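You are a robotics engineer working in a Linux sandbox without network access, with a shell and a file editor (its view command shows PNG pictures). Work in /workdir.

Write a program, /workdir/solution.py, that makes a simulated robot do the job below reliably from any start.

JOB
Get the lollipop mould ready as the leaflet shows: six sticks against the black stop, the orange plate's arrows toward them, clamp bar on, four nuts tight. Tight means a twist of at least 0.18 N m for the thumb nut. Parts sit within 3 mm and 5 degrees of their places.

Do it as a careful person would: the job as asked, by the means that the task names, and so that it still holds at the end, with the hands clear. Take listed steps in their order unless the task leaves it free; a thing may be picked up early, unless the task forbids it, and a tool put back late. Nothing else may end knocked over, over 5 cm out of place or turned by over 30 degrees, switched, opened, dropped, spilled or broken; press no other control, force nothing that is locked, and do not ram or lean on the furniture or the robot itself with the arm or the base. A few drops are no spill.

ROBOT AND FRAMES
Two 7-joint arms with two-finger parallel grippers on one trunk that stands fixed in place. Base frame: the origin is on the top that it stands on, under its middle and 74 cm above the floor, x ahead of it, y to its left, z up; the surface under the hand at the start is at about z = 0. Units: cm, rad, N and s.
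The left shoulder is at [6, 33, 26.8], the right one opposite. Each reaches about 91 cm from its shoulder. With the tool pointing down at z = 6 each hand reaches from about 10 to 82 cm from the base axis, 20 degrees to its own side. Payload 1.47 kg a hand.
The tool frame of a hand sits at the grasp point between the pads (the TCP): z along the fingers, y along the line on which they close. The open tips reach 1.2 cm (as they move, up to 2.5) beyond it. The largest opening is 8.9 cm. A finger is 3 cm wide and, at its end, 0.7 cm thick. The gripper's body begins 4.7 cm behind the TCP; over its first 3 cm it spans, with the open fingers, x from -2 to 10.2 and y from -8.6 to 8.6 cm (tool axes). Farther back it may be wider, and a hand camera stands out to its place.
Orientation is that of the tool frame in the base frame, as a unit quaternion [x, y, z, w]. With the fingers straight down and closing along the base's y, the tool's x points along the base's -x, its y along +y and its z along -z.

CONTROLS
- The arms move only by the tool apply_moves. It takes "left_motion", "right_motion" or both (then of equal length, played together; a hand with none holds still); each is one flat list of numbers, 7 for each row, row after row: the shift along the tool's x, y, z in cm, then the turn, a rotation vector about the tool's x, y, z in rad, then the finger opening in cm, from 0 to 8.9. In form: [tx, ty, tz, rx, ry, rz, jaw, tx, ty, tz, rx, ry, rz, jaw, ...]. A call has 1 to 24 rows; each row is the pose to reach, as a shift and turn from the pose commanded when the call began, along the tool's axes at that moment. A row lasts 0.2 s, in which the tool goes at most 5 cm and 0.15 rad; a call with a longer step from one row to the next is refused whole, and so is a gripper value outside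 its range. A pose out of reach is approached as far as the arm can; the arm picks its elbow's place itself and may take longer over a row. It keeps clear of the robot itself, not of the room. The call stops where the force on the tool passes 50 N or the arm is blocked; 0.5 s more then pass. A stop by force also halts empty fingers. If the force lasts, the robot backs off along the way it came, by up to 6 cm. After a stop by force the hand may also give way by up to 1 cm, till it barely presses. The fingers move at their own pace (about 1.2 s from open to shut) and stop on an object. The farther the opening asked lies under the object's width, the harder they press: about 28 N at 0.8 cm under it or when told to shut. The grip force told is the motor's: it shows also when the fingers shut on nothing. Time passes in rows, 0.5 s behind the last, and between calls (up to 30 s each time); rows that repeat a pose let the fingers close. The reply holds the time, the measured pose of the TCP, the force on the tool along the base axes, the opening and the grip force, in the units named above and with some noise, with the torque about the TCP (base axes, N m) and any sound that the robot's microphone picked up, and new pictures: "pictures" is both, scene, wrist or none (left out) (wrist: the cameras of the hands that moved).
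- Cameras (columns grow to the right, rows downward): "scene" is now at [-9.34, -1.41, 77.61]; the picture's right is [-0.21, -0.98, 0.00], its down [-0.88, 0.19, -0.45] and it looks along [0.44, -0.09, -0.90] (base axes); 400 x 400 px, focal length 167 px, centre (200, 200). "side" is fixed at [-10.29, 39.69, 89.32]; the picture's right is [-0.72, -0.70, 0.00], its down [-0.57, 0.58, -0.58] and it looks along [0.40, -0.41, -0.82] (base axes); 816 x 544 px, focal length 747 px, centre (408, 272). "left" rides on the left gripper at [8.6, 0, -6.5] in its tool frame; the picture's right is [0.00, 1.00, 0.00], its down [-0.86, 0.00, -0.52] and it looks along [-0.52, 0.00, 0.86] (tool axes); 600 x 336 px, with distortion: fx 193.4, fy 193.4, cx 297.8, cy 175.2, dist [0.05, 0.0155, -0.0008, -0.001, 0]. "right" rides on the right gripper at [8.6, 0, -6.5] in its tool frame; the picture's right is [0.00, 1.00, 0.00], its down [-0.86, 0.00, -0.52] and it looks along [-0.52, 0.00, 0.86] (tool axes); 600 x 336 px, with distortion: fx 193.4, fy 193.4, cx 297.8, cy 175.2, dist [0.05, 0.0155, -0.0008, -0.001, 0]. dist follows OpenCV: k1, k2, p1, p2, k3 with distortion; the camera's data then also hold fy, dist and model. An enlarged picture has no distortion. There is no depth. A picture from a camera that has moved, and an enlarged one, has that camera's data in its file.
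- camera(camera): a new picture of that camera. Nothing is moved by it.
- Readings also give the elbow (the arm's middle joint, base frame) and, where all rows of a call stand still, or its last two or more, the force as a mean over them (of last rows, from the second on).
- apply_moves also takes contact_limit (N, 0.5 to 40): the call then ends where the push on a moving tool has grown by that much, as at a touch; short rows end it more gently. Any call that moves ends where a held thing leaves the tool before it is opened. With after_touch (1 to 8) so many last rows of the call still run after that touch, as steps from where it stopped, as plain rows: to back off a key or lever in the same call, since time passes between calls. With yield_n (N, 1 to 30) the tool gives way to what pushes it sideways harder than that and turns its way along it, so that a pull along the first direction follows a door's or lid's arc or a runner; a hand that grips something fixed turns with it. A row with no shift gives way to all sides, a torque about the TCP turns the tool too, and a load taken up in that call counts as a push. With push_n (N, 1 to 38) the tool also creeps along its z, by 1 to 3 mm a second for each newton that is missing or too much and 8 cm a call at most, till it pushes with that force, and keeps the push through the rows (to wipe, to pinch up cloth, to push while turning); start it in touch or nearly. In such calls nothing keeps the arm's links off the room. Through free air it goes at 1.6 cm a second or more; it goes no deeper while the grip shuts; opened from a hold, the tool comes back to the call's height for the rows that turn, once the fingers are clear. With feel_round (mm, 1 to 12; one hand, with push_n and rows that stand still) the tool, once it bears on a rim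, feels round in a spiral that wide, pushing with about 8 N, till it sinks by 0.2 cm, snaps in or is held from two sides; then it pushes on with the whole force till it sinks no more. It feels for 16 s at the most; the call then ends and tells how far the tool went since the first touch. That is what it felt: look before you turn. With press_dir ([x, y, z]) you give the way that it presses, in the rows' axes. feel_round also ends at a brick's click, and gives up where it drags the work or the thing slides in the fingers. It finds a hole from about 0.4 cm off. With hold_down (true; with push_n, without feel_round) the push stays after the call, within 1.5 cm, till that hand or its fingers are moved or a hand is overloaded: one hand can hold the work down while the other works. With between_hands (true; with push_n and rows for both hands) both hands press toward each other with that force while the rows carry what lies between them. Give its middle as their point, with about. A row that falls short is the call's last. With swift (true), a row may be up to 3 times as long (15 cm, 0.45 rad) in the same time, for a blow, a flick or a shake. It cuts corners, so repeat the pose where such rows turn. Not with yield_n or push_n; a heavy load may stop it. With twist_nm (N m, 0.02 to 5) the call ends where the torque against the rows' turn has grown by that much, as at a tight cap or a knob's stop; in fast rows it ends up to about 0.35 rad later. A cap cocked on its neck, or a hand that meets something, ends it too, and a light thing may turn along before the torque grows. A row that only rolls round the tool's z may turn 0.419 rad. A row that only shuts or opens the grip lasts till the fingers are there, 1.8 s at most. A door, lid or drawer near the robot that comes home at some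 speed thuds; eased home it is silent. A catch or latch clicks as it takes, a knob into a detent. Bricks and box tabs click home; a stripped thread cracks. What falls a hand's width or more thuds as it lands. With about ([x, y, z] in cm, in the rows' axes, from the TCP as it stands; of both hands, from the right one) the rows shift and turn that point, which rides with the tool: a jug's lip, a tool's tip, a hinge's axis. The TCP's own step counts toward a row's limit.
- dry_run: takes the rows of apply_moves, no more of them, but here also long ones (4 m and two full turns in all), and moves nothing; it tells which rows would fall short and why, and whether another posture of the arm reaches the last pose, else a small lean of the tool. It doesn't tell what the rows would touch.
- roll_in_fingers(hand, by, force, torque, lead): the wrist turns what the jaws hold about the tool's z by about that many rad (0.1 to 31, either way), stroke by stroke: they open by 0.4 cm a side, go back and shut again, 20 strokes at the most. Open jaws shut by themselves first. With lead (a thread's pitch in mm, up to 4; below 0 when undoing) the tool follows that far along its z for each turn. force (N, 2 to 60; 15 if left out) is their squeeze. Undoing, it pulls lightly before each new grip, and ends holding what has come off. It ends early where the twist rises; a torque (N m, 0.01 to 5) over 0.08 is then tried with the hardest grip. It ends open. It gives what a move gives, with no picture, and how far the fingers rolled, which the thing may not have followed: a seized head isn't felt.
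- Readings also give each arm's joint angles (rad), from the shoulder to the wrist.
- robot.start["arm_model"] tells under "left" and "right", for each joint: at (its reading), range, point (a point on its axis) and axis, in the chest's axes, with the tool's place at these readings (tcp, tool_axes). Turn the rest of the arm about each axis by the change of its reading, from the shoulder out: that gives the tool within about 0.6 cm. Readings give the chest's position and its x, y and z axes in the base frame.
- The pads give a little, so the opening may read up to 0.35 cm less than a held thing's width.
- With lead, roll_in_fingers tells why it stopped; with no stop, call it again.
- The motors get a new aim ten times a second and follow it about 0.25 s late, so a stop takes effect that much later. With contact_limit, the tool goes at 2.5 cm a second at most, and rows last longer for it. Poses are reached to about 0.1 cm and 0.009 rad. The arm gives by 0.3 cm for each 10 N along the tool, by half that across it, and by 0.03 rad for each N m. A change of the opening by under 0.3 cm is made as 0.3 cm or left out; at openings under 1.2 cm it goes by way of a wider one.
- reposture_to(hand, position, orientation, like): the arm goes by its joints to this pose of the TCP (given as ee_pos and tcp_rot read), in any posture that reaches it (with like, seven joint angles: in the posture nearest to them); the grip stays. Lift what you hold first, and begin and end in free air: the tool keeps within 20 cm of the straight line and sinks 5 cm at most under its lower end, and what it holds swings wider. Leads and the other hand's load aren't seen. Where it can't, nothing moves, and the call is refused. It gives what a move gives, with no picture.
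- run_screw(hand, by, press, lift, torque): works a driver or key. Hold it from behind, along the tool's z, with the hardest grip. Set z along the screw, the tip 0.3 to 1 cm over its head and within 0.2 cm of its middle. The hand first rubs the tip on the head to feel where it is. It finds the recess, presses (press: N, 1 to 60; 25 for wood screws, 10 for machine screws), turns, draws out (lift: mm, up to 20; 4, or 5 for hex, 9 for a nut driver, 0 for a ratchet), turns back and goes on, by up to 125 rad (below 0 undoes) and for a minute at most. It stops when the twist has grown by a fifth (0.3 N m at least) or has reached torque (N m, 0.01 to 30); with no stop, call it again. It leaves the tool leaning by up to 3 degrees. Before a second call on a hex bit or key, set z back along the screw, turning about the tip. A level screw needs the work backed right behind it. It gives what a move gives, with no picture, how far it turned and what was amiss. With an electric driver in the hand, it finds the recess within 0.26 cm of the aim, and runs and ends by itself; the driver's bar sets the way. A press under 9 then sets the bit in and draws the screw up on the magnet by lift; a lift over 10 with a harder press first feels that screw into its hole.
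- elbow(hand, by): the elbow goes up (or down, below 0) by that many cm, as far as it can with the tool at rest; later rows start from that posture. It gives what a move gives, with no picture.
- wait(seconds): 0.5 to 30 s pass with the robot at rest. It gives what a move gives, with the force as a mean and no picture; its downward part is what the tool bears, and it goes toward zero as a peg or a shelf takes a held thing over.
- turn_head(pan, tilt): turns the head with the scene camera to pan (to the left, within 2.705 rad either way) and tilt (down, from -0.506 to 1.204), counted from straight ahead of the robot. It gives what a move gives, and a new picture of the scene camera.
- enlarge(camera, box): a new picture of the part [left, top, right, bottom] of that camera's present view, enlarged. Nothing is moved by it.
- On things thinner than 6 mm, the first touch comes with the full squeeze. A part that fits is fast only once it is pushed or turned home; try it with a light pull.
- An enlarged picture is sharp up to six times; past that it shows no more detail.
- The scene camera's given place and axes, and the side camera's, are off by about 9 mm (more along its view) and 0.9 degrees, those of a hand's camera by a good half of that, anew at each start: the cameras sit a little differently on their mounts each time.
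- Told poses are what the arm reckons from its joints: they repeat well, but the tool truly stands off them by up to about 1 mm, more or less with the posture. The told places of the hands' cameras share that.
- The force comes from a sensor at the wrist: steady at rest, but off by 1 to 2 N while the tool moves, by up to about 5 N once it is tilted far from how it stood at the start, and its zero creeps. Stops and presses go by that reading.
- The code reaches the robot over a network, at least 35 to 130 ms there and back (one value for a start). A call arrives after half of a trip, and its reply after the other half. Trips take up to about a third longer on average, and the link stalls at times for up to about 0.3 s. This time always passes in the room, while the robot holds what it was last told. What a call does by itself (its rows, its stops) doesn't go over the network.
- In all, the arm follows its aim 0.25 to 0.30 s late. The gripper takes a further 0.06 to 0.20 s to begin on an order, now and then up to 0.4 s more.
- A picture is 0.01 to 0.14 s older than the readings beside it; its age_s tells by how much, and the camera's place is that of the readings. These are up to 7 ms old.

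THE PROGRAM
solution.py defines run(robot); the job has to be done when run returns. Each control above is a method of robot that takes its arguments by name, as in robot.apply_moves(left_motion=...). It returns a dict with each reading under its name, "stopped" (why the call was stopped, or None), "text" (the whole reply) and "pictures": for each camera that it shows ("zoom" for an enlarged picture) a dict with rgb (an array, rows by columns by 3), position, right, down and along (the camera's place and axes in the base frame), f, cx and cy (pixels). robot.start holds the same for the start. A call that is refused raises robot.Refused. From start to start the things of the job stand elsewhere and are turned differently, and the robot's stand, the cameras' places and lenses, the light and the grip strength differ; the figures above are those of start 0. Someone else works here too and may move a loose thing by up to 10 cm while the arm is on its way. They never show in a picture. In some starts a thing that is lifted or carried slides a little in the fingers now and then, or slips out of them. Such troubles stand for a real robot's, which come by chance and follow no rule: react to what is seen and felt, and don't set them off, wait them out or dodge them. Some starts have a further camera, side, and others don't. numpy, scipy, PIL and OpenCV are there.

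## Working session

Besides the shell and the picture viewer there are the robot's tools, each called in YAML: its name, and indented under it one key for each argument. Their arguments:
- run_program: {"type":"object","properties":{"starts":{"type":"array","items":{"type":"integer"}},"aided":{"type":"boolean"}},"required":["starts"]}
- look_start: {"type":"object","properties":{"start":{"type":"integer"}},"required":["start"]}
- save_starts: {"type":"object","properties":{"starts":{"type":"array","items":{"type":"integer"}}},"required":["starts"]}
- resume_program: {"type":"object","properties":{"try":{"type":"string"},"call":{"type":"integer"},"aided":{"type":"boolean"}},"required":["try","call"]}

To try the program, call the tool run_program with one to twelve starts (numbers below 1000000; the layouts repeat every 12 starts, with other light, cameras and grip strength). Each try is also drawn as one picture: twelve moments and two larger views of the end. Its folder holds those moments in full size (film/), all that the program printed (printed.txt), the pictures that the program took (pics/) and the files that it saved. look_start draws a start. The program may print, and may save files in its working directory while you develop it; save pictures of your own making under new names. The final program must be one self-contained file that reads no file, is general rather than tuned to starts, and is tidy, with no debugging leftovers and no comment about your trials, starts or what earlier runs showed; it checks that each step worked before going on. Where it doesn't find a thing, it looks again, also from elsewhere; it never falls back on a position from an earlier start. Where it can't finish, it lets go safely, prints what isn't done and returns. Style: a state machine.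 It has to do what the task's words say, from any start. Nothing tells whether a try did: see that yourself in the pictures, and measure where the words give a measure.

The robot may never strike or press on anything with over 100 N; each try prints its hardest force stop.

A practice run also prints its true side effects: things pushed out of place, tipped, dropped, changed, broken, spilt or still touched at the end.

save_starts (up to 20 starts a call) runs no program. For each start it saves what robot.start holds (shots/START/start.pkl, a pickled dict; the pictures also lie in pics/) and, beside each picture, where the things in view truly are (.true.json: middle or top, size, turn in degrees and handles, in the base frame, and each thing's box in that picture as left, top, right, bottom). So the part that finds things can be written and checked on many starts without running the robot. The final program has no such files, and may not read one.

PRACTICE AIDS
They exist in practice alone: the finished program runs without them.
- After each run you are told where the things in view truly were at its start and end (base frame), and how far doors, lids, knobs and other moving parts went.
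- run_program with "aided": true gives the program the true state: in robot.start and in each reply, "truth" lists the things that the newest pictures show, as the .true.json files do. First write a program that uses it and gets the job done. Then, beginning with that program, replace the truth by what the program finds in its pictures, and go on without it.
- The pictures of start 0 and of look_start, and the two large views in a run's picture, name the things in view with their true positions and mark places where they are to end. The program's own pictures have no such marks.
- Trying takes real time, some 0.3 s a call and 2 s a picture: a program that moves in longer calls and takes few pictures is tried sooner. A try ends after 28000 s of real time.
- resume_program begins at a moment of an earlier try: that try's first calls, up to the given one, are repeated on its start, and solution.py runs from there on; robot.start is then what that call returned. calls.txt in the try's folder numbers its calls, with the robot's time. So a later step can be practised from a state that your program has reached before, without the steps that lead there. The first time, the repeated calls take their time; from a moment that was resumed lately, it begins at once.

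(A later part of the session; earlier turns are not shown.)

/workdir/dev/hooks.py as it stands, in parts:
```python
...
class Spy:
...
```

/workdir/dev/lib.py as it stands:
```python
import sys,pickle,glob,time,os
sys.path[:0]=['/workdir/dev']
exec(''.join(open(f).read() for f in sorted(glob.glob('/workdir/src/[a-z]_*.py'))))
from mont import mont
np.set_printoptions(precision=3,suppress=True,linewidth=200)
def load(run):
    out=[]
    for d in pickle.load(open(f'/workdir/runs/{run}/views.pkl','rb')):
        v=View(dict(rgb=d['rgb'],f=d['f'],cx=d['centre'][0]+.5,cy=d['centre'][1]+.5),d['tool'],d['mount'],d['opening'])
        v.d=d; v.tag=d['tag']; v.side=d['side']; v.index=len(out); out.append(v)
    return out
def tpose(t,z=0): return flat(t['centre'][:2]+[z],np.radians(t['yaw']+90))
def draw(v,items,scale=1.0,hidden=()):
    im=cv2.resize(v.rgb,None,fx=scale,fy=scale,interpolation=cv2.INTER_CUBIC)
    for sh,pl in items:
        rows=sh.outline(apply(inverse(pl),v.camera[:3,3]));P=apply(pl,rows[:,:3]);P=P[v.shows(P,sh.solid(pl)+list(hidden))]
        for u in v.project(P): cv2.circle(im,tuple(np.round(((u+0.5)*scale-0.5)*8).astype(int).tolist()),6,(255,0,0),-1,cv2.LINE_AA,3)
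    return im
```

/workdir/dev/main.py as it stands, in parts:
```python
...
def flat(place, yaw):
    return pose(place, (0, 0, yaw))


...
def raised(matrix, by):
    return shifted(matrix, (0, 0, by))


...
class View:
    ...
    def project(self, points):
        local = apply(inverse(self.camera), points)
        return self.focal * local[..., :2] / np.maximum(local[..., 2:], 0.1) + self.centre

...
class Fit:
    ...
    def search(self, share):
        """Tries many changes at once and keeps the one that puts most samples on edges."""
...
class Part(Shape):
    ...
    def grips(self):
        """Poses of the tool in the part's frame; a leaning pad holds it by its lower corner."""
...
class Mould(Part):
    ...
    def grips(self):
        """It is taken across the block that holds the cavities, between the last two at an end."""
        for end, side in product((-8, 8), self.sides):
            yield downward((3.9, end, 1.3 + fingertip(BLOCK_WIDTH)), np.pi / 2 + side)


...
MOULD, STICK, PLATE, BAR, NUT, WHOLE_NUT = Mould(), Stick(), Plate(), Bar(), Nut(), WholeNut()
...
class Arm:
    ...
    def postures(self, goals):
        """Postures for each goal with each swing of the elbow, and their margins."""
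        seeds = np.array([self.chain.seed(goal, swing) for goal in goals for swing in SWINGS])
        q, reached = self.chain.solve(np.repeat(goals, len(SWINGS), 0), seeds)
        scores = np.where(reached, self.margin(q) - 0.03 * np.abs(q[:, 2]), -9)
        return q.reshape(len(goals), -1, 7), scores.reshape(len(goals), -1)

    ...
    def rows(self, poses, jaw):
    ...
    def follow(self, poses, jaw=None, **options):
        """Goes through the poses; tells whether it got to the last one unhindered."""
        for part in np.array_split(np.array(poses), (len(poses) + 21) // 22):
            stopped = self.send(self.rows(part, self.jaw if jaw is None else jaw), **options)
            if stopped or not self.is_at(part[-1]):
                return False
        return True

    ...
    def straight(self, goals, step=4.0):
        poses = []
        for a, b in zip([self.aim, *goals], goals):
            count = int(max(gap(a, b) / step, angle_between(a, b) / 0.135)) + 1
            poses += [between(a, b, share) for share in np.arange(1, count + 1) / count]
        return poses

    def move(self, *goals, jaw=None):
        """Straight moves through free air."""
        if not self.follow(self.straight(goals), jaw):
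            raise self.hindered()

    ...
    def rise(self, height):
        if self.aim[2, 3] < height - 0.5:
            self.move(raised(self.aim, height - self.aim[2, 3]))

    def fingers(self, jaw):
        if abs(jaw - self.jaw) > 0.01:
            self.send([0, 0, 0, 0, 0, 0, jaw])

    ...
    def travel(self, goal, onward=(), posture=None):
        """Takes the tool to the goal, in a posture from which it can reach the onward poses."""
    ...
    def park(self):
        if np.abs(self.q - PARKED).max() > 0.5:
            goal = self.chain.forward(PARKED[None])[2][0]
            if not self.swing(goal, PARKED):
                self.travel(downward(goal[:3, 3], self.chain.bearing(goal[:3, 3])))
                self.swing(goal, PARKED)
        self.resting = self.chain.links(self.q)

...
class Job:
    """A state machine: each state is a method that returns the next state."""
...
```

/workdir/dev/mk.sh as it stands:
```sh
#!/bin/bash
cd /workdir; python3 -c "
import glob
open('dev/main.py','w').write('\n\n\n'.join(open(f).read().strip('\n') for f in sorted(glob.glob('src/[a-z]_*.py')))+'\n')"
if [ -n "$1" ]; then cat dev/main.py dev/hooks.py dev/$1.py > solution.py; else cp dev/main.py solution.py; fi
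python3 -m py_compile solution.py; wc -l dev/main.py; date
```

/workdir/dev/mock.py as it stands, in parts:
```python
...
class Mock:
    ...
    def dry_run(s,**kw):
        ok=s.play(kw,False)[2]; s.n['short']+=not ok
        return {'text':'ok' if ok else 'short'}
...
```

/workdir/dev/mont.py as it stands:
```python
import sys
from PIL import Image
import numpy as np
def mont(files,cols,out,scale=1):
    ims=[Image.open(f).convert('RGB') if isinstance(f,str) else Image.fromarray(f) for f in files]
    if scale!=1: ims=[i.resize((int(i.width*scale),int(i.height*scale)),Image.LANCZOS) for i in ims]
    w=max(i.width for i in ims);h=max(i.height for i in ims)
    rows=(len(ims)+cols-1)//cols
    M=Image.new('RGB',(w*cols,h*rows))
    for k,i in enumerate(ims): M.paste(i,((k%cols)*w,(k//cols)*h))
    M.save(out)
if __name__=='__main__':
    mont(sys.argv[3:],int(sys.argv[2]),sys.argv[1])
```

```bash
cd /workdir && grep -n -E "^==|TROUBLE|found|short|REFUSED|lies|roll" runs/060_start236/trace.txt | cut -c1-260 | head -70
```

```text
3:== nut 4:calibrate t=0 call=2
22:== nut 4:find t=1641 call=19
23:== nut 4:survey t=1641 call=19
29:   # found ['[15.55, 30.66, -0.04] y-90.0 p-0.000 r0.000', '[33.11, 6.33, 1.3] y-90.0 p0.000 r0.000']
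30:== nut 4:approach t=1649 call=26
37:   # lies [6, 7] sup 0.47 [33.09  6.11  2.99] tilt 66 true [([31.4, 6.2, 3.7], 0)]
39:   # TROUBLE approach it is not where it was seen
40:== nut 4:recover t=1660 call=34
41:== nut 4:find t=1660 call=34
42:== nut 4:survey t=1660 call=34
55:   # found ['[15.54, 30.67, -0.04] y-90.0 p0.000 r0.000']
56:== nut 4:approach t=1685 call=50
59:53 1691.5 dry_r left hand would fall short: row 2, 3, 4, 5, 6, 7, 8, 9 (row 2: the arm would meet the robot's body; short by 0.6 cm and 0.0 rad; another posture of the arm reaches the last pose)
60:   # TROUBLE approach the left hand cannot get down to it
61:== nut 4:recover t=1692 call=53
62:== nut 4:find t=1692 call=53
63:== nut 4:survey t=1692 call=53
74:   # found ['[15.58, 30.71, 0.03] y-90.0 p-0.000 r0.000']
75:== nut 4:approach t=1705 call=67
78:70 1710.8 dry_r left hand would fall short: row 4, 5, 6, 7, 8, 9, 10 (row 4: the arm would meet the robot's body; short by 1.0 cm and 0.0 rad; another posture of the arm reaches the last pose)
79:   # TROUBLE approach the left hand cannot get down to it
80:== nut 4:recover t=1711 call=70
81:== nut 4:find t=1711 call=70
83:== nut 4:calibrate t=1716 call=71
102:== nut 4:survey t=1734 call=88
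139:   # found ['[15.69, 30.68, -0.04] y-90.0 p-0.000 r-0.000']
141:== nut 4:approach t=1792 call=139
144:142 1798.6 dry_r left hand would fall short: row 3, 4, 5, 6, 7, 8, 9, 10 (row 3: the arm would meet the robot's body; short by 0.8 cm and 0.0 rad; no clear posture reaches the last pose from here; it does with the too
145:   # TROUBLE approach the left hand cannot get down to it
146:== nut 4:recover t=1799 call=142
147:== nut 4:find t=1799 call=142
148:== nut 4:survey t=1799 call=142
185:   # found ['[15.65, 30.15, 0.45] y-90.0 p0.000 r0.000', '[30.81, 3.49, 2.17] y-90.5 p0.288 r-0.060']
186:== nut 4:approach t=1856 call=192
193:   # lies [48, 49] sup 0.51 [29.8   3.42  2.4 ] tilt 122 true []
195:   # TROUBLE approach it is not where it was seen
196:== nut 4:recover t=1868 call=200
197:== nut 4:find t=1868 call=200
198:== nut 4:survey t=1868 call=200
237:   # found ['[15.57, 30.74, -0.0] y-90.0 p-0.000 r-0.000']
238:== nut 4:approach t=1933 call=252
241:255 1940.0 dry_r left hand would fall short: row 4, 5, 6, 7, 8, 9, 10 (row 4: the arm would meet the robot's body; short by 0.9 cm and 0.0 rad; another posture of the arm reaches the last pose)
242:   # TROUBLE approach the left hand cannot get down to it
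243:== nut 4:recover t=1940 call=255
244:== nut 4:find t=1940 call=255
245:== nut 4:survey t=1940 call=255
282:   # found ['[15.58, 30.66, 0.09] y-90.0 p-0.000 r-0.000']
283:== nut 4:approach t=1993 call=305
286:308 2002.8 dry_r left hand would fall short: row 3, 4, 5, 6, 7, 8, 9, 10 (row 3: the arm would meet the robot's body; short by 0.9 cm and 0.0 rad; no clear posture reaches the last pose from here; it does with the too
287:   # TROUBLE approach the left hand cannot get down to it
288:== nut 4:recover t=2003 call=308
289:== nut 4:find t=2003 call=308
292:== nut 4:survey t=2010 call=310
330:   # found ['[15.69, 30.8, -0.17] y-90.0 p-0.000 r-0.000']
332:== nut 4:approach t=2068 call=362
333:REFUSED reposture_to it found no way there; nothing moved
335:REFUSED reposture_to it found no way there; nothing moved
337:REFUSED reposture_to it found no way there; nothing moved
339:REFUSED reposture_to it found no way there; nothing moved
342:REFUSED reposture_to it found no way there; nothing moved
344:REFUSED reposture_to it found no way there; nothing moved
348:REFUSED reposture_to it found no way there; nothing moved
352:REFUSED reposture_to it found no way there; nothing moved
353:375 2100.7 dry_r left hand would fall short: row 6 (row 6: the arm would meet the robot's body; short by 9.6 cm and 0.017 rad; no clear posture reaches the last pose from here)
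354:376 2100.7 dry_r left hand would fall short: row 13 (row 13: the arm would meet the robot's body; short by 9.2 cm and 0.0 rad; no clear posture reaches the last pose from here)
356:REFUSED reposture_to it found no way there; nothing moved
358:REFUSED reposture_to it found no way there; nothing moved
360:REFUSED reposture_to it found no way there; nothing moved
362:REFUSED reposture_to it found no way there; nothing moved
365:REFUSED reposture_to it found no way there; nothing moved
```

```bash
cd /workdir && grep -n -B2 "fall short: row [234]" runs/060_start236/trace.txt | cut -c1-420; ls runs/060_start236/pics | wc -l
```

```text
57-51 1688.2 apply L1 [23.91,8.04,26.94] y17.0 l0.40 w3.76 g0.0 F[-1.4,-0.7,-0.2] T[0.1,-0.18,-0.02] q[0.7,-0.4,-0.0,2.3,0.3,1.5,-2.2] 
58-52 1691.5 repos L0 [15.92,30.49,12.04] y165.0 l-0.50 w3.76 g0.0 F[-1.9,-0.6,0.2] T[0.08,-0.26,-0.08] q[0.2,-0.8,0.0,3.0,0.0,1.4,-0.0] 
59:53 1691.5 dry_r left hand would fall short: row 2, 3, 4, 5, 6, 7, 8, 9 (row 2: the arm would meet the robot's body; short by 0.6 cm and 0.0 rad; another posture of the arm reaches the last pose)
--
76-68 1708.2 apply L1 [23.92,8.01,27.03] y17.0 l0.40 w3.8 g0.0 F[-1.4,-0.6,-0.1] T[0.09,-0.19,-0.03] q[0.7,-0.4,-0.0,2.3,0.3,1.5,-2.2] 
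77-69 1710.8 repos L0 [16.96,30.66,12.01] y-0.1 l1.10 w3.8 g0.1 F[-2.4,-1.2,0.1] T[0.08,-0.19,-0.17] q[1.7,-0.5,-1.6,2.6,-0.2,1.6,-2.7] 
78:70 1710.8 dry_r left hand would fall short: row 4, 5, 6, 7, 8, 9, 10 (row 4: the arm would meet the robot's body; short by 1.0 cm and 0.0 rad; another posture of the arm reaches the last pose)
--
142-140 1795.0 repos L0 [37.63,40.88,24.76] y-100.0 l-0.00 w3.8 g0.0 F[-1.5,-0.6,-1.1] T[0.08,-0.23,-0.01] q[-0.2,-0.5,0.0,2.4,0.0,1.2,1.2] 
143-141 1798.6 repos L0 [16.67,29.65,12.0] y-44.8 l1.10 w3.8 g0.0 F[-3.1,-0.8,-0.1] T[0.07,-0.21,-0.38] q[2.2,0.4,-1.6,2.6,0.1,1.6,2.7] 
144:142 1798.6 dry_r left hand would fall short: row 3, 4, 5, 6, 7, 8, 9, 10 (row 3: the arm would meet the robot's body; short by 0.8 cm and 0.0 rad; no clear posture reaches the last pose from here; it does with the too
--
239-253 1936.7 apply L1 [26.07,44.0,26.95] y80.2 l0.40 w3.8 g0.1 F[-0.8,-0.6,-1.4] T[-0.01,-0.1,0.03] q[-0.6,-0.6,-0.2,2.5,0.2,1.6,-2.4] 
240-254 1940.0 repos L0 [17.03,30.73,12.02] y0.2 l1.10 w3.8 g0.0 F[-2.1,-1.3,-0.4] T[0.08,-0.09,-0.17] q[1.7,-0.5,-1.6,2.6,-0.2,1.6,-2.7] 
241:255 1940.0 dry_r left hand would fall short: row 4, 5, 6, 7, 8, 9, 10 (row 4: the arm would meet the robot's body; short by 0.9 cm and 0.0 rad; another posture of the arm reaches the last pose)
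--
284-306 1996.3 apply L1 [26.02,44.0,27.06] y80.6 l0.40 w3.8 g0.1 F[-1.0,-0.6,-1.5] T[-0.02,-0.12,0.04] q[-0.6,-0.6,-0.2,2.5,0.2,1.6,-2.4] 
285-307 2002.8 repos L0 [16.63,29.68,11.98] y-45.2 l1.10 w3.8 g0.1 F[-2.9,-0.7,-0.2] T[0.05,-0.19,-0.35] q[2.2,0.4,-1.5,2.6,0.1,1.6,2.7] 
286:308 2002.8 dry_r left hand would fall short: row 3, 4, 5, 6, 7, 8, 9, 10 (row 3: the arm would meet the robot's body; short by 0.9 cm and 0.0 rad; no clear posture reaches the last pose from here; it does with the too
--
444-458 2198.4 apply L1 [26.04,43.97,26.96] y80.0 l0.40 w3.83 g0.0 F[-1.2,-0.5,-2.0] T[-0.06,-0.16,0.05] q[-0.6,-0.6,-0.2,2.5,0.2,1.6,-2.4] 
445-459 2201.7 repos L0 [17.03,30.77,12.0] y0.1 l1.10 w3.83 g0.0 F[-2.7,-1.4,-0.7] T[0.09,-0.1,-0.2] q[1.7,-0.5,-1.7,2.6,-0.2,1.6,-2.7] 
446:460 2201.7 dry_r left hand would fall short: row 4, 5, 6, 7, 8, 9, 10 (row 4: the arm would meet the robot's body; short by 0.9 cm and 0.0 rad; another posture of the arm reaches the last pose)
248
```

```bash
cd /workdir/dev && cat > aa3.py <<'E'
from lib import *
V=load('060_start236')
L=[v for v in V if v.tag.endswith('survey')]
ims=[]
for v in L:
    p=v.project(np.array([[15.6,30.7,0.8]]))[0]
    if 0<p[0]<v.rgb.shape[1] and 0<p[1]<v.rgb.shape[0]: ims.append(v)
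print([v.index for v in ims], ims[0].rgb.shape)
cv2.imwrite('m1.png',np.vstack([np.hstack([cv2.resize(v.rgb,(750,420)) for v in ims[i:i+2]]) for i in (2,4)])[...,::-1])
E
python3 aa3.py
```

```text
[4, 5, 8, 9, 10, 11, 12, 13, 14, 15, 20, 21, 23, 26, 27, 30, 31, 34, 35, 36, 37, 38, 39, 40, 41, 42, 43, 46, 47, 50, 51, 52, 53, 54, 55, 56, 57, 58, 59, 62, 63, 64, 65, 66, 67, 68, 69, 70, 71, 72, 73, 76, 77, 78, 79, 81, 84, 85, 88, 89, 92, 93, 94, 95, 96, 97, 98, 99, 100, 101, 104, 105, 106, 107, 108, 109, 110, 111, 112, 113, 114, 115, 118, 119] (332, 600, 3)
```

View /workdir/dev/m1.png

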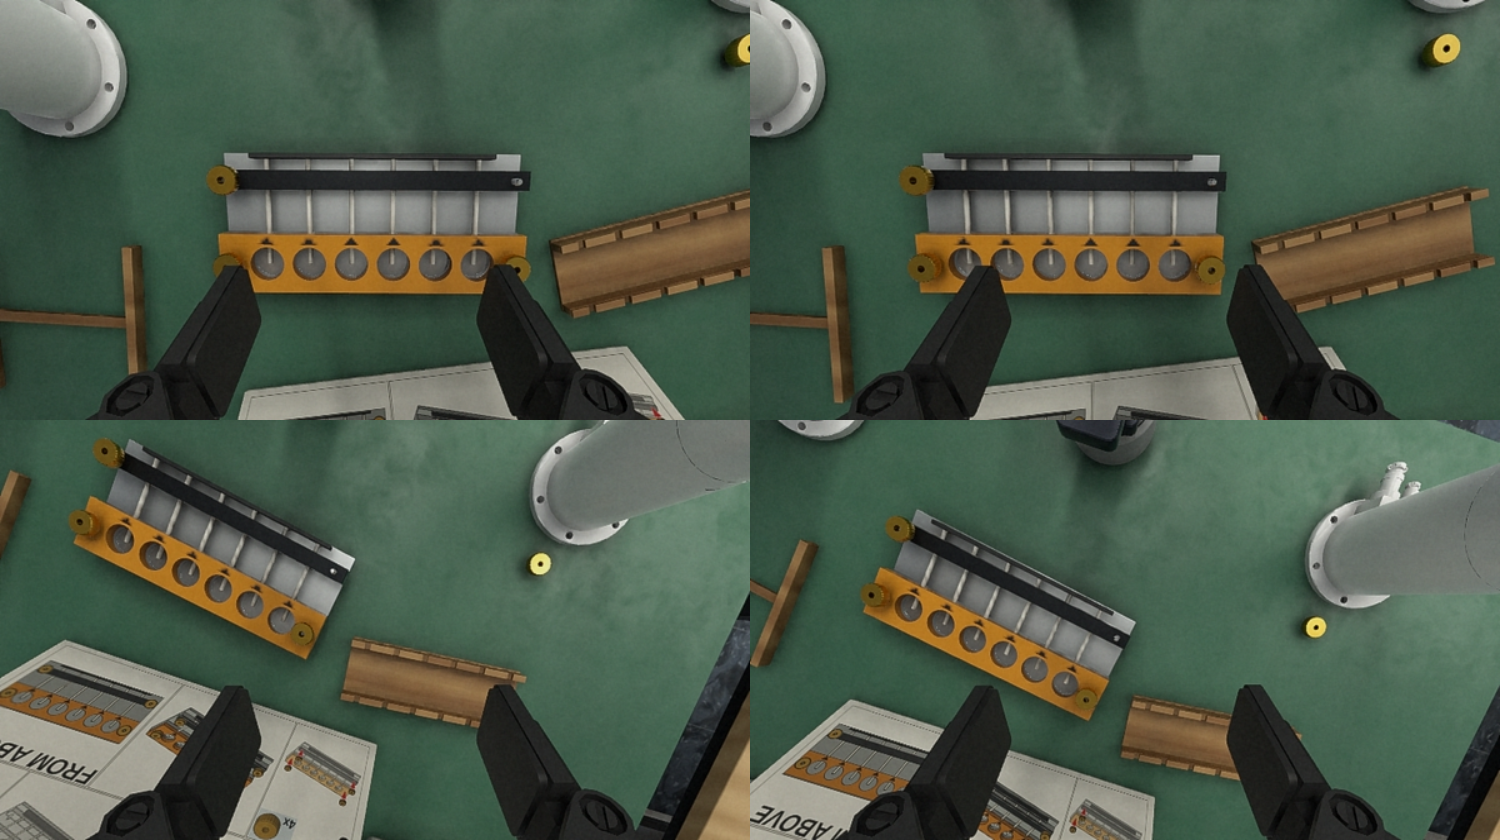

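```bash
cd /workdir && cat > dev/t_g.py <<'E'

import re
def run(robot):
    J=Job(Spy(robot)); arm=J.left
    J.right.park(); arm.park()
    c=np.array([6,33.])
    rs=np.arange(13.5,7.6,-0.25)[:23]
    for b in (-15,-80):
      b=np.radians(b); u=np.array([np.cos(b),np.sin(b)])
      for lean,off in ((-0.5,0),(-0.3,0),(0,0),(0.3,0),(0.7,0),(0.9,-0.4),(1.1,-0.6),(1.25,-0.7)):
        NUT.holds=[(lean,off)]; g=next(NUT.grips())
        o=f'b{np.degrees(b):.0f} lean {lean}: '
        for rel in ((0,0.5,np.pi/2) if lean>0 else (np.pi,np.pi-0.5,np.pi/2)):
            P=lambda r: flat((*(c+r*u),0),b+rel-np.pi/2)@g
            p=P(19)
            try:
                arm.travel(raised(p,12-p[2,3]),[p])
            except Trouble as e:
                o+=' none'; continue
            o+=f' | rel{rel:.1f}'
            for jaw in (3.8,2.9):
                t=robot.dry_run(left_motion=arm.rows([p]+[P(r) for r in rs],jaw))['text']
                m=re.search(r'short: row (\d+)',t)
                k=int(m.group(1)) if m else 25
                o+=f' {rs[k-3]:.2f}' if k>=3 else ' >13'
                if m and 'body' not in t: o+='('+t.split('(')[1][:40]+')'
        print(o,flush=True)
E
dev/mk.sh t_g
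```

```text
1934 dev/main.py
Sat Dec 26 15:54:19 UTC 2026
```

run_program:
  starts: [236]

```text
start 236: the program ran to its end; ended at 160 s after 120 calls; force stops 0; side effects: none; picture: runs/061_start236/film.png
truly, at the start (base frame, cm): lollipop mould base middle [25.6, -6.0, 2.0], turned -100.0 degrees; lollipop stick middle [32.8, 32.1, 1.9], turned -85.0 degrees; lollipop stick middle [33.1, 28.5, 1.9], turned -85.0 degrees; lollipop stick middle [33.4, 24.9, 1.9], turned -85.0 degrees; lollipop stick middle [33.8, 21.3, 1.9], turned -85.0 degrees; lollipop stick middle [34.1, 17.7, 1.9], turned -85.0 degrees; lollipop stick middle [34.4, 14.1, 1.9], turned -85.0 degrees; mould top plate middle [34.1, -41.4, 1.9], turned -103.0 degrees; clamp bar middle [26.3, -39.5, 1.8], turned -103.0 degrees; thumb nut middle [12.7, 24.6, 0.8], turned -109.0 degrees; thumb nut middle [21.2, 29.1, 0.8], turned -104.0 degrees; thumb nut middle [12.7, 13.5, 0.8], turned -100.0 degrees; thumb nut middle [24.7, 15.7, 0.8], turned -99.0 degrees; mould leaflet middle [52.1, -2.5, 13.3], turned -92.0 degrees; sprinkles tub middle [63.5, 47.0, 4.8], turned -90.0 degrees; cocoa butter tub middle [63.5, 28.5, 4.8], turned -90.0 degrees
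truly, at the end (base frame, cm): lollipop mould base middle [25.6, -6.0, 2.0], turned -100.0 degrees; lollipop stick middle [32.8, 32.1, 1.9], turned -85.0 degrees; lollipop stick middle [33.1, 28.5, 1.9], turned -85.0 degrees; lollipop stick middle [33.4, 24.9, 1.9], turned -85.0 degrees; lollipop stick middle [33.8, 21.3, 1.9], turned -85.0 degrees; lollipop stick middle [34.1, 17.7, 1.9], turned -85.0 degrees; lollipop stick middle [34.4, 14.1, 1.9], turned -85.0 degrees; mould top plate middle [34.1, -41.4, 1.9], turned -103.0 degrees; clamp bar middle [26.3, -39.5, 1.8], turned -103.0 degrees; thumb nut middle [12.7, 24.6, 0.8], turned -109.0 degrees; thumb nut middle [21.2, 29.1, 0.8], turned -104.0 degrees; thumb nut middle [12.7, 13.5, 0.8], turned -100.0 degrees; thumb nut middle [24.7, 15.7, 0.8], turned -99.0 degrees; stick rest middle [33.6, 23.0, 1.1], turned -85.0 degrees; milk powder tub middle [63.5, -57.0, 4.8], turned -90.0 degrees; plate rest middle [30.2, -40.5, 0.7], turned -103.0 degrees
b-15 lean -0.5:  | rel3.1 8.00 8.00 | rel2.6 10.25 10.25 | rel1.6 >13 >13
b-15 lean -0.3:  | rel3.1 9.75 9.75 | rel2.6 10.50 10.50 | rel1.6 >13 >13
b-15 lean 0:  none none none
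b-15 lean 0.3:  | rel0.0 >13 >13 | rel0.5 13.50 13.50 | rel1.6 >13 >13
b-15 lean 0.7:  | rel0.0 9.50 9.50 | rel0.5 10.75 10.75 | rel1.6 >13 >13
b-15 lean 0.9:  | rel0.0 8.00 8.00 | rel0.5 10.25 10.25 | rel1.6 >13 >13
b-15 lean 1.1:  none none | rel1.6 >13 >13
b-15 lean 1.25:  none none | rel1.6 >13 >13
b-80 lean -0.5:  | rel3.1 8.00 8.00 none | rel1.6 >13 >13
b-80 lean -0.3:  | rel3.1 9.00(row 21: joint 4 at its end ) 9.00(row 21: joint 4 at its end ) | rel2.6 9.75 9.75 | rel1.6 >13(row 2: joint 4 at its end ) >13(row 2: joint 4 at its end )
b-80 lean 0:  none none none
b-80 lean 0.3:  | rel0.0 >13 >13 | rel0.5 13.25 13.25 | rel1.6 >13 >13
b-80 lean 0.7:  | rel0.0 8.75 8.75 | rel0.5 10.00 10.00 | rel1.6 >13 >13
b-80 lean 0.9:  | rel0.0 8.00 8.00 | rel0.5 9.50 9.50 | rel1.6 >13 >13
b-80 lean 1.1:  | rel0.0 8.00 8.00 | rel0.5 9.00 9.00 | rel1.6 13.50 13.50
b-80 lean 1.25:  none | rel0.5 8.75 8.75 | rel1.6 13.00 13.00
```

```bash
cd /workdir && cat > dev/t_g.py <<'E'

import re
def run(robot):
    J=Job(Spy(robot)); arm=J.left
    J.right.park(); arm.park()
    c=np.array([6,33.])
    rs=np.arange(13.5,7.6,-0.25)[:23]
    for b in (-15,-80):
      b=np.radians(b); u=np.array([np.cos(b),np.sin(b)])
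      for lean,off in ((-0.5,0),(-0.3,0),(0.7,0),(0.9,-0.4)):
        NUT.holds=[(lean,off)]; g=next(NUT.grips())
        for rel in ((0,0.13,0.26) if lean>0 else (np.pi,np.pi-0.13,np.pi-0.26)):
            o=f'b{np.degrees(b):.0f} lean {lean} rel{rel:.2f}: '
            P=lambda r,z=0: flat((*(c+r*u),z),b+rel-np.pi/2)@g
            p=P(16)
            try:
                arm.travel(raised(p,12-p[2,3]),[p])
            except Trouble as e:
                print(o,'none'); continue
            for z in (0,1,2,3.5,5,6.5,8,9.5):
                t=robot.dry_run(left_motion=arm.rows([P(16,z)]+[P(r,z) for r in rs],3.8))['text']
                m=re.search(r'short: row (\d+)',t)
                k=int(m.group(1)) if m else 25
                o+=f' {rs[k-3]:5.2f}' if k>=3 else '   >13'
                if m and 'body' not in t: o+='j'
            print(o,np.round(arm.q,1),flush=True)
E
dev/mk.sh t_g
```

```text
1934 dev/main.py
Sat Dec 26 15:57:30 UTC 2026
```

resume_program:
  try: "061_start236"
  call: 0
  aided: true

```text
refused: call: 1 to 120 in that try
```

run_program:
  starts: [236]
  aided: true

```text
start 236: the program ran to its end; ended at 72 s after 195 calls; force stops 0; side effects: none; picture: runs/062_start236/film.png
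truly, at the start (base frame, cm): lollipop mould base middle [25.6, -6.0, 2.0], turned -100.0 degrees; lollipop stick middle [32.8, 32.1, 1.9], turned -85.0 degrees; lollipop stick middle [33.1, 28.5, 1.9], turned -85.0 degrees; lollipop stick middle [33.4, 24.9, 1.9], turned -85.0 degrees; lollipop stick middle [33.8, 21.3, 1.9], turned -85.0 degrees; lollipop stick middle [34.1, 17.7, 1.9], turned -85.0 degrees; lollipop stick middle [34.4, 14.1, 1.9], turned -85.0 degrees; mould top plate middle [34.1, -41.4, 1.9], turned -103.0 degrees; clamp bar middle [26.3, -39.5, 1.8], turned -103.0 degrees; thumb nut middle [12.7, 24.6, 0.8], turned -109.0 degrees; thumb nut middle [21.2, 29.1, 0.8], turned -104.0 degrees; thumb nut middle [12.7, 13.5, 0.8], turned -100.0 degrees; thumb nut middle [24.7, 15.7, 0.8], turned -99.0 degrees; mould leaflet middle [52.1, -2.5, 13.3], turned -92.0 degrees; sprinkles tub middle [63.5, 47.0, 4.8], turned -90.0 degrees; cocoa butter tub middle [63.5, 28.5, 4.8], turned -90.0 degrees
truly, at the end (base frame, cm): lollipop mould base middle [25.6, -6.0, 2.0], turned -100.0 degrees; lollipop stick middle [32.8, 32.1, 1.9], turned -85.0 degrees; lollipop stick middle [33.1, 28.5, 1.9], turned -85.0 degrees; lollipop stick middle [33.4, 24.9, 1.9], turned -85.0 degrees; lollipop stick middle [33.8, 21.3, 1.9], turned -85.0 degrees; lollipop stick middle [34.1, 17.7, 1.9], turned -85.0 degrees; lollipop stick middle [34.4, 14.1, 1.9], turned -85.0 degrees; mould top plate middle [34.1, -41.4, 1.9], turned -103.0 degrees; clamp bar middle [26.3, -39.5, 1.8], turned -103.0 degrees; thumb nut middle [12.7, 24.6, 0.8], turned -109.0 degrees; thumb nut middle [21.2, 29.1, 0.8], turned -104.0 degrees; thumb nut middle [12.7, 13.5, 0.8], turned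 -100.0 degrees; thumb nut middle [24.7, 15.7, 0.8], turned -99.0 degrees; stick rest middle [33.6, 23.0, 1.1], turned -85.0 degrees; milk powder tub middle [63.5, -57.0, 4.8], turned -90.0 degrees; plate rest middle [30.2, -40.5, 0.7], turned -103.0 degrees
b-15 lean -0.5 rel3.14:   8.00  8.25  8.25  8.25  8.25  8.00  8.00  8.00 [ 0.3 -0.5  0.   2.8  0.   1.3 -0. ]
b-15 lean -0.5 rel3.01:   8.00  8.25  8.25  8.25  8.25  8.00  8.00  8.00 [ 0.3 -0.5  0.   2.8 -0.   1.3 -0.1]
b-15 lean -0.5 rel2.88:   8.75  9.00  9.00  9.00  9.00  8.25  8.00  8.00 [ 0.3 -0.5  0.1  2.8 -0.1  1.3 -0.1]
b-15 lean -0.3 rel3.14:   9.50  9.50  9.50  9.50  8.75  9.25  8.75  8.75 [ 0.2 -0.7  0.   2.9  0.   1.2 -0. ]
b-15 lean -0.3 rel3.01:   9.75  9.50  9.50  9.50  9.00  9.50  9.25  8.75 [ 0.3 -0.7  0.   2.9 -0.   1.2 -0.1]
b-15 lean -0.3 rel2.88:  10.00  9.75  9.75  9.75  9.25  9.25  9.50  9.00 [ 0.3 -0.7  0.   3.  -0.   1.2 -0.2]
b-15 lean 0.7 rel0.00:  none
b-15 lean 0.7 rel0.13:  none
b-15 lean 0.7 rel0.26:   9.75  9.75  9.75  9.75  9.75  8.75  8.75  9.00 [ 1.2 -0.5 -1.1  2.7 -0.2  1.4 -2.7]
b-15 lean 0.9 rel0.00:   8.00  8.00  8.00  8.00  8.00  8.00  8.00  8.00 [-1.3 -0.5  1.6  2.5  0.3  1.6  2.7]
b-15 lean 0.9 rel0.13:   8.00  8.00  8.00  8.25  8.00  8.00  8.00  8.00 [ 1.7 -0.5 -1.6  2.5 -0.2  1.6 -2.7]
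b-15 lean 0.9 rel0.26:   8.75  8.75  8.75  8.75  8.75  8.00  8.00  8.00 [ 1.7 -0.5 -1.5  2.5 -0.2  1.6 -2.7]
b-80 lean -0.5 rel3.14:   8.00  8.00  8.00  8.00  8.00  8.00  8.00  8.00 [ 1.4 -0.5  0.   2.8  0.   1.3 -0. ]
b-80 lean -0.5 rel3.01:   8.00  8.25  8.25  8.25  8.25  8.00  8.00  8.00 [ 1.4 -0.5  0.   2.8 -0.   1.3 -0.1]
b-80 lean -0.5 rel2.88:   8.50  8.75  8.75  8.75  8.75  8.75  8.00  8.00 [ 1.4 -0.5  0.1  2.8 -0.1  1.3 -0.1]
b-80 lean -0.3 rel3.14:   9.25  8.75  8.75  8.75  9.00  9.25  9.25  8.75 [ 1.4 -0.7  0.   2.9  0.   1.2 -0. ]
b-80 lean -0.3 rel3.01:   9.25  9.00  9.00  9.00  9.00  9.25  9.25  8.75 [ 1.4 -0.7  0.   3.  -0.   1.2 -0.1]
b-80 lean -0.3 rel2.88:   9.25j  9.00  9.00  9.00  9.25  9.50  9.50  9.00 [ 1.4 -0.7  0.   3.  -0.   1.2 -0.2]
b-80 lean 0.7 rel0.00:  none
b-80 lean 0.7 rel0.13:  none
b-80 lean 0.7 rel0.26:   8.75  9.00  9.00  9.25  9.00  8.75  8.75  9.00 [ 2.3 -0.5 -1.   2.7 -0.2  1.4 -2.7]
b-80 lean 0.9 rel0.00:   8.00  8.00  8.00  8.00  8.00  8.00  8.00  8.00 [-0.2 -0.5  1.6  2.5  0.3  1.6  2.7]
b-80 lean 0.9 rel0.13:   8.00  8.00  8.00  8.00  8.00  8.00  8.00  8.00 [ 2.9 -0.4 -1.6  2.5 -0.2  1.6 -2.7]
b-80 lean 0.9 rel0.26:   8.00  8.25  8.25  8.25  8.25  8.00  8.00  8.00 [ 2.8 -0.5 -1.5  2.5 -0.2  1.6 -2.7]
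```

```bash
cd /workdir && cat > dev/t_g.py <<'E'

import re
def run(robot):
    J=Job(Spy(robot)); arm=J.left
    J.right.park(); arm.park()
    c=np.array([6,33.]); b=np.radians(-14.2); u=np.array([np.cos(b),np.sin(b)])
    arm.fingers(3.8)
    def dry(poses): return robot.dry_run(left_motion=arm.rows(poses,3.8))['text'].replace('\n',' ')[:170]
    for lean,off,rel in ((-0.5,0,np.pi),(0.9,-0.4,0.13)):
        NUT.holds=[(lean,off)]; g=next(NUT.grips())
        P=lambda r,z=0: flat((*(c+r*u),z),b+rel-np.pi/2)@g
        top=12-P(10)[2,3]
        for r in (11,10.4,9.9):
            arm.travel(P(15,top)); 
            try: arm.travel(P(r,top),[P(r)],arm.postures([P(r,top)])[0][0][arm.postures([P(r,top)])[1].argmax()])
            except Trouble as e: print(e); continue
            print(lean,r,arm.tool[:3,3].round(1),arm.q.round(2),dry(arm.straight([P(r)],1.0)))
            print('   long',dry([P(r)]))
        arm.travel(P(15,top)); arm.move(P(15,3))
        print('in',dry(arm.straight([P(9.9,3),P(9.9)],1.0)))
        for r in (12,11,10,9,8.3):
            ok=arm.follow(arm.straight([P(r,3)],1.0)); print(r,ok,arm.tool[:3,3].round(1),P(r,3)[:3,3].round(1),arm.q.round(2),arm.stopped,arm.force)
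            if not ok: break
        arm.move(P(15,3)); arm.rise(12)
E
dev/mk.sh t_g
```

```text
1934 dev/main.py
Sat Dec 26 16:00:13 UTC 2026
```

run_program:
  starts: [236]
  aided: true

```text
start 236: the program ran to its end; ended at 46 s after 59 calls; force stops 0; side effects: none; picture: runs/063_start236/film.png
truly, at the start (base frame, cm): lollipop mould base middle [25.6, -6.0, 2.0], turned -100.0 degrees; lollipop stick middle [32.8, 32.1, 1.9], turned -85.0 degrees; lollipop stick middle [33.1, 28.5, 1.9], turned -85.0 degrees; lollipop stick middle [33.4, 24.9, 1.9], turned -85.0 degrees; lollipop stick middle [33.8, 21.3, 1.9], turned -85.0 degrees; lollipop stick middle [34.1, 17.7, 1.9], turned -85.0 degrees; lollipop stick middle [34.4, 14.1, 1.9], turned -85.0 degrees; mould top plate middle [34.1, -41.4, 1.9], turned -103.0 degrees; clamp bar middle [26.3, -39.5, 1.8], turned -103.0 degrees; thumb nut middle [12.7, 24.6, 0.8], turned -109.0 degrees; thumb nut middle [21.2, 29.1, 0.8], turned -104.0 degrees; thumb nut middle [12.7, 13.5, 0.8], turned -100.0 degrees; thumb nut middle [24.7, 15.7, 0.8], turned -99.0 degrees; mould leaflet middle [52.1, -2.5, 13.3], turned -92.0 degrees; sprinkles tub middle [63.5, 47.0, 4.8], turned -90.0 degrees; cocoa butter tub middle [63.5, 28.5, 4.8], turned -90.0 degrees
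truly, at the end (base frame, cm): lollipop mould base middle [25.6, -6.0, 2.0], turned -100.0 degrees; lollipop stick middle [32.8, 32.1, 1.9], turned -85.0 degrees; lollipop stick middle [33.1, 28.5, 1.9], turned -85.0 degrees; lollipop stick middle [33.4, 24.9, 1.9], turned -85.0 degrees; lollipop stick middle [33.8, 21.3, 1.9], turned -85.0 degrees; lollipop stick middle [34.1, 17.7, 1.9], turned -85.0 degrees; lollipop stick middle [34.4, 14.1, 1.9], turned -85.0 degrees; mould top plate middle [34.1, -41.4, 1.9], turned -103.0 degrees; clamp bar middle [26.3, -39.5, 1.8], turned -103.0 degrees; thumb nut middle [12.7, 24.6, 0.8], turned -109.0 degrees; thumb nut middle [21.2, 29.1, 0.8], turned -104.0 degrees; thumb nut middle [12.7, 13.5, 0.8], turned -100.0 degrees; thumb nut middle [24.7, 15.7, 0.8], turned -99.0 degrees; stick rest middle [33.6, 23.0, 1.1], turned -85.0 degrees; milk powder tub middle [63.5, -57.0, 4.8], turned -90.0 degrees; plate rest middle [30.2, -40.5, 0.7], turned -103.0 degrees
.1 30.2 12. ] [ 0.25 -0.7   0.    2.95  0.    1.4  -0.  ] every row is in reach
   long every row is in reach
-0.5 10.4 [16.4 30.3 12. ] [ 0.25 -0.74  0.    2.96  0.    1.42 -0.01] every row is in reach
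   long every row is in reach
-0.5 9.9 [16.  30.4 12. ] [ 0.24 -0.77  0.    2.98  0.    1.43 -0.  ] left hand would fall short: row 2, 3, 4, 5, 6, 7, 8, 9 (row 2: the arm would meet the robot's body; short by 0.6 cm and 0.0 rad; another posture of the arm reaches the la
   long left hand would fall short: row 1 (row 1: the arm would meet the robot's body; short by 7.4 cm and 0.0 rad; another posture of the arm reaches the last pose)
in left hand would fall short: row 6, 7, 8, 9, 10 (row 6: the arm would meet the robot's body; short by 0.3 cm and 0.0 rad; another posture of the arm reaches the last pose)
12 True [18.1 30.   6.2] [18.1 29.9  6.2] [ 0.24 -0.45  0.01  3.    0.    1.1  -0.01] None [-0.3 -0.5  0.4]
11 True [17.1 30.2  6.2] [17.1 30.2  6.2] [ 0.24 -0.5   0.01  3.03  0.    1.11 -0.01] None [-0.3 -0.4  0.5]
10 True [16.4 30.4  6.2] [16.1 30.4  6.2] [ 0.24 -0.54  0.01  3.05  0.01  1.13 -0.01] None [-0.3 -0.5  0.3]
9 False [16.4 30.4  6.2] [15.2 30.7  6.2] [ 0.24 -0.54  0.01  3.05  0.    1.13 -0.01] None [-0.4 -0.5  0.4]
0.9 11 [17.7 30.1 12. ] [ 1.42 -0.55 -1.29  2.67 -0.28  1.58 -2.69] every row is in reach
   long every row is in reach
0.9 10.4 [17.2 30.3 12. ] [ 1.4  -0.57 -1.27  2.69 -0.29  1.59 -2.68] every row is in reach
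   long every row is in reach
0.9 9.9 [16.7 30.4 12. ] [ 1.32 -0.52 -1.2   2.71 -0.26  1.57 -2.73] left hand would fall short: row 3, 4, 5, 6, 7, 8, 9, 10 (row 3: the arm would meet the robot's body; short by 0.3 cm and 0.0 rad; another posture of the arm reaches the l
   long left hand would fall short: row 1 (row 1: the arm would meet the robot's body; short by 6.8 cm and 0.0 rad; another posture of the arm reaches the last pose)
in left hand would fall short: row 6, 7, 8, 9, 10 (row 6: the arm would meet the robot's body; short by 0.3 cm and 0.0 rad; another posture of the arm reaches the last pose)
12 True [18.8 30.   6. ] [18.8 29.9  6. ] [ 1.83 -0.49 -1.74  2.66 -0.34  1.38 -2.72] None [-0.6 -0.8  0.7]
11 True [17.8 30.2  6. ] [17.8 30.2  6. ] [ 1.77 -0.48 -1.7   2.7  -0.34  1.37 -2.72] None [-0.5 -0.9  0.7]
10 True [17.  30.4  6. ] [16.8 30.4  6. ] [ 1.72 -0.47 -1.66  2.72 -0.34  1.36 -2.72] None [-0.8 -0.9  0.5]
9 False [17.1 30.4  6. ] [15.8 30.7  6. ] [ 1.72 -0.47 -1.66  2.72 -0.34  1.36 -2.72] None [-0.7 -1.   0.5]
```

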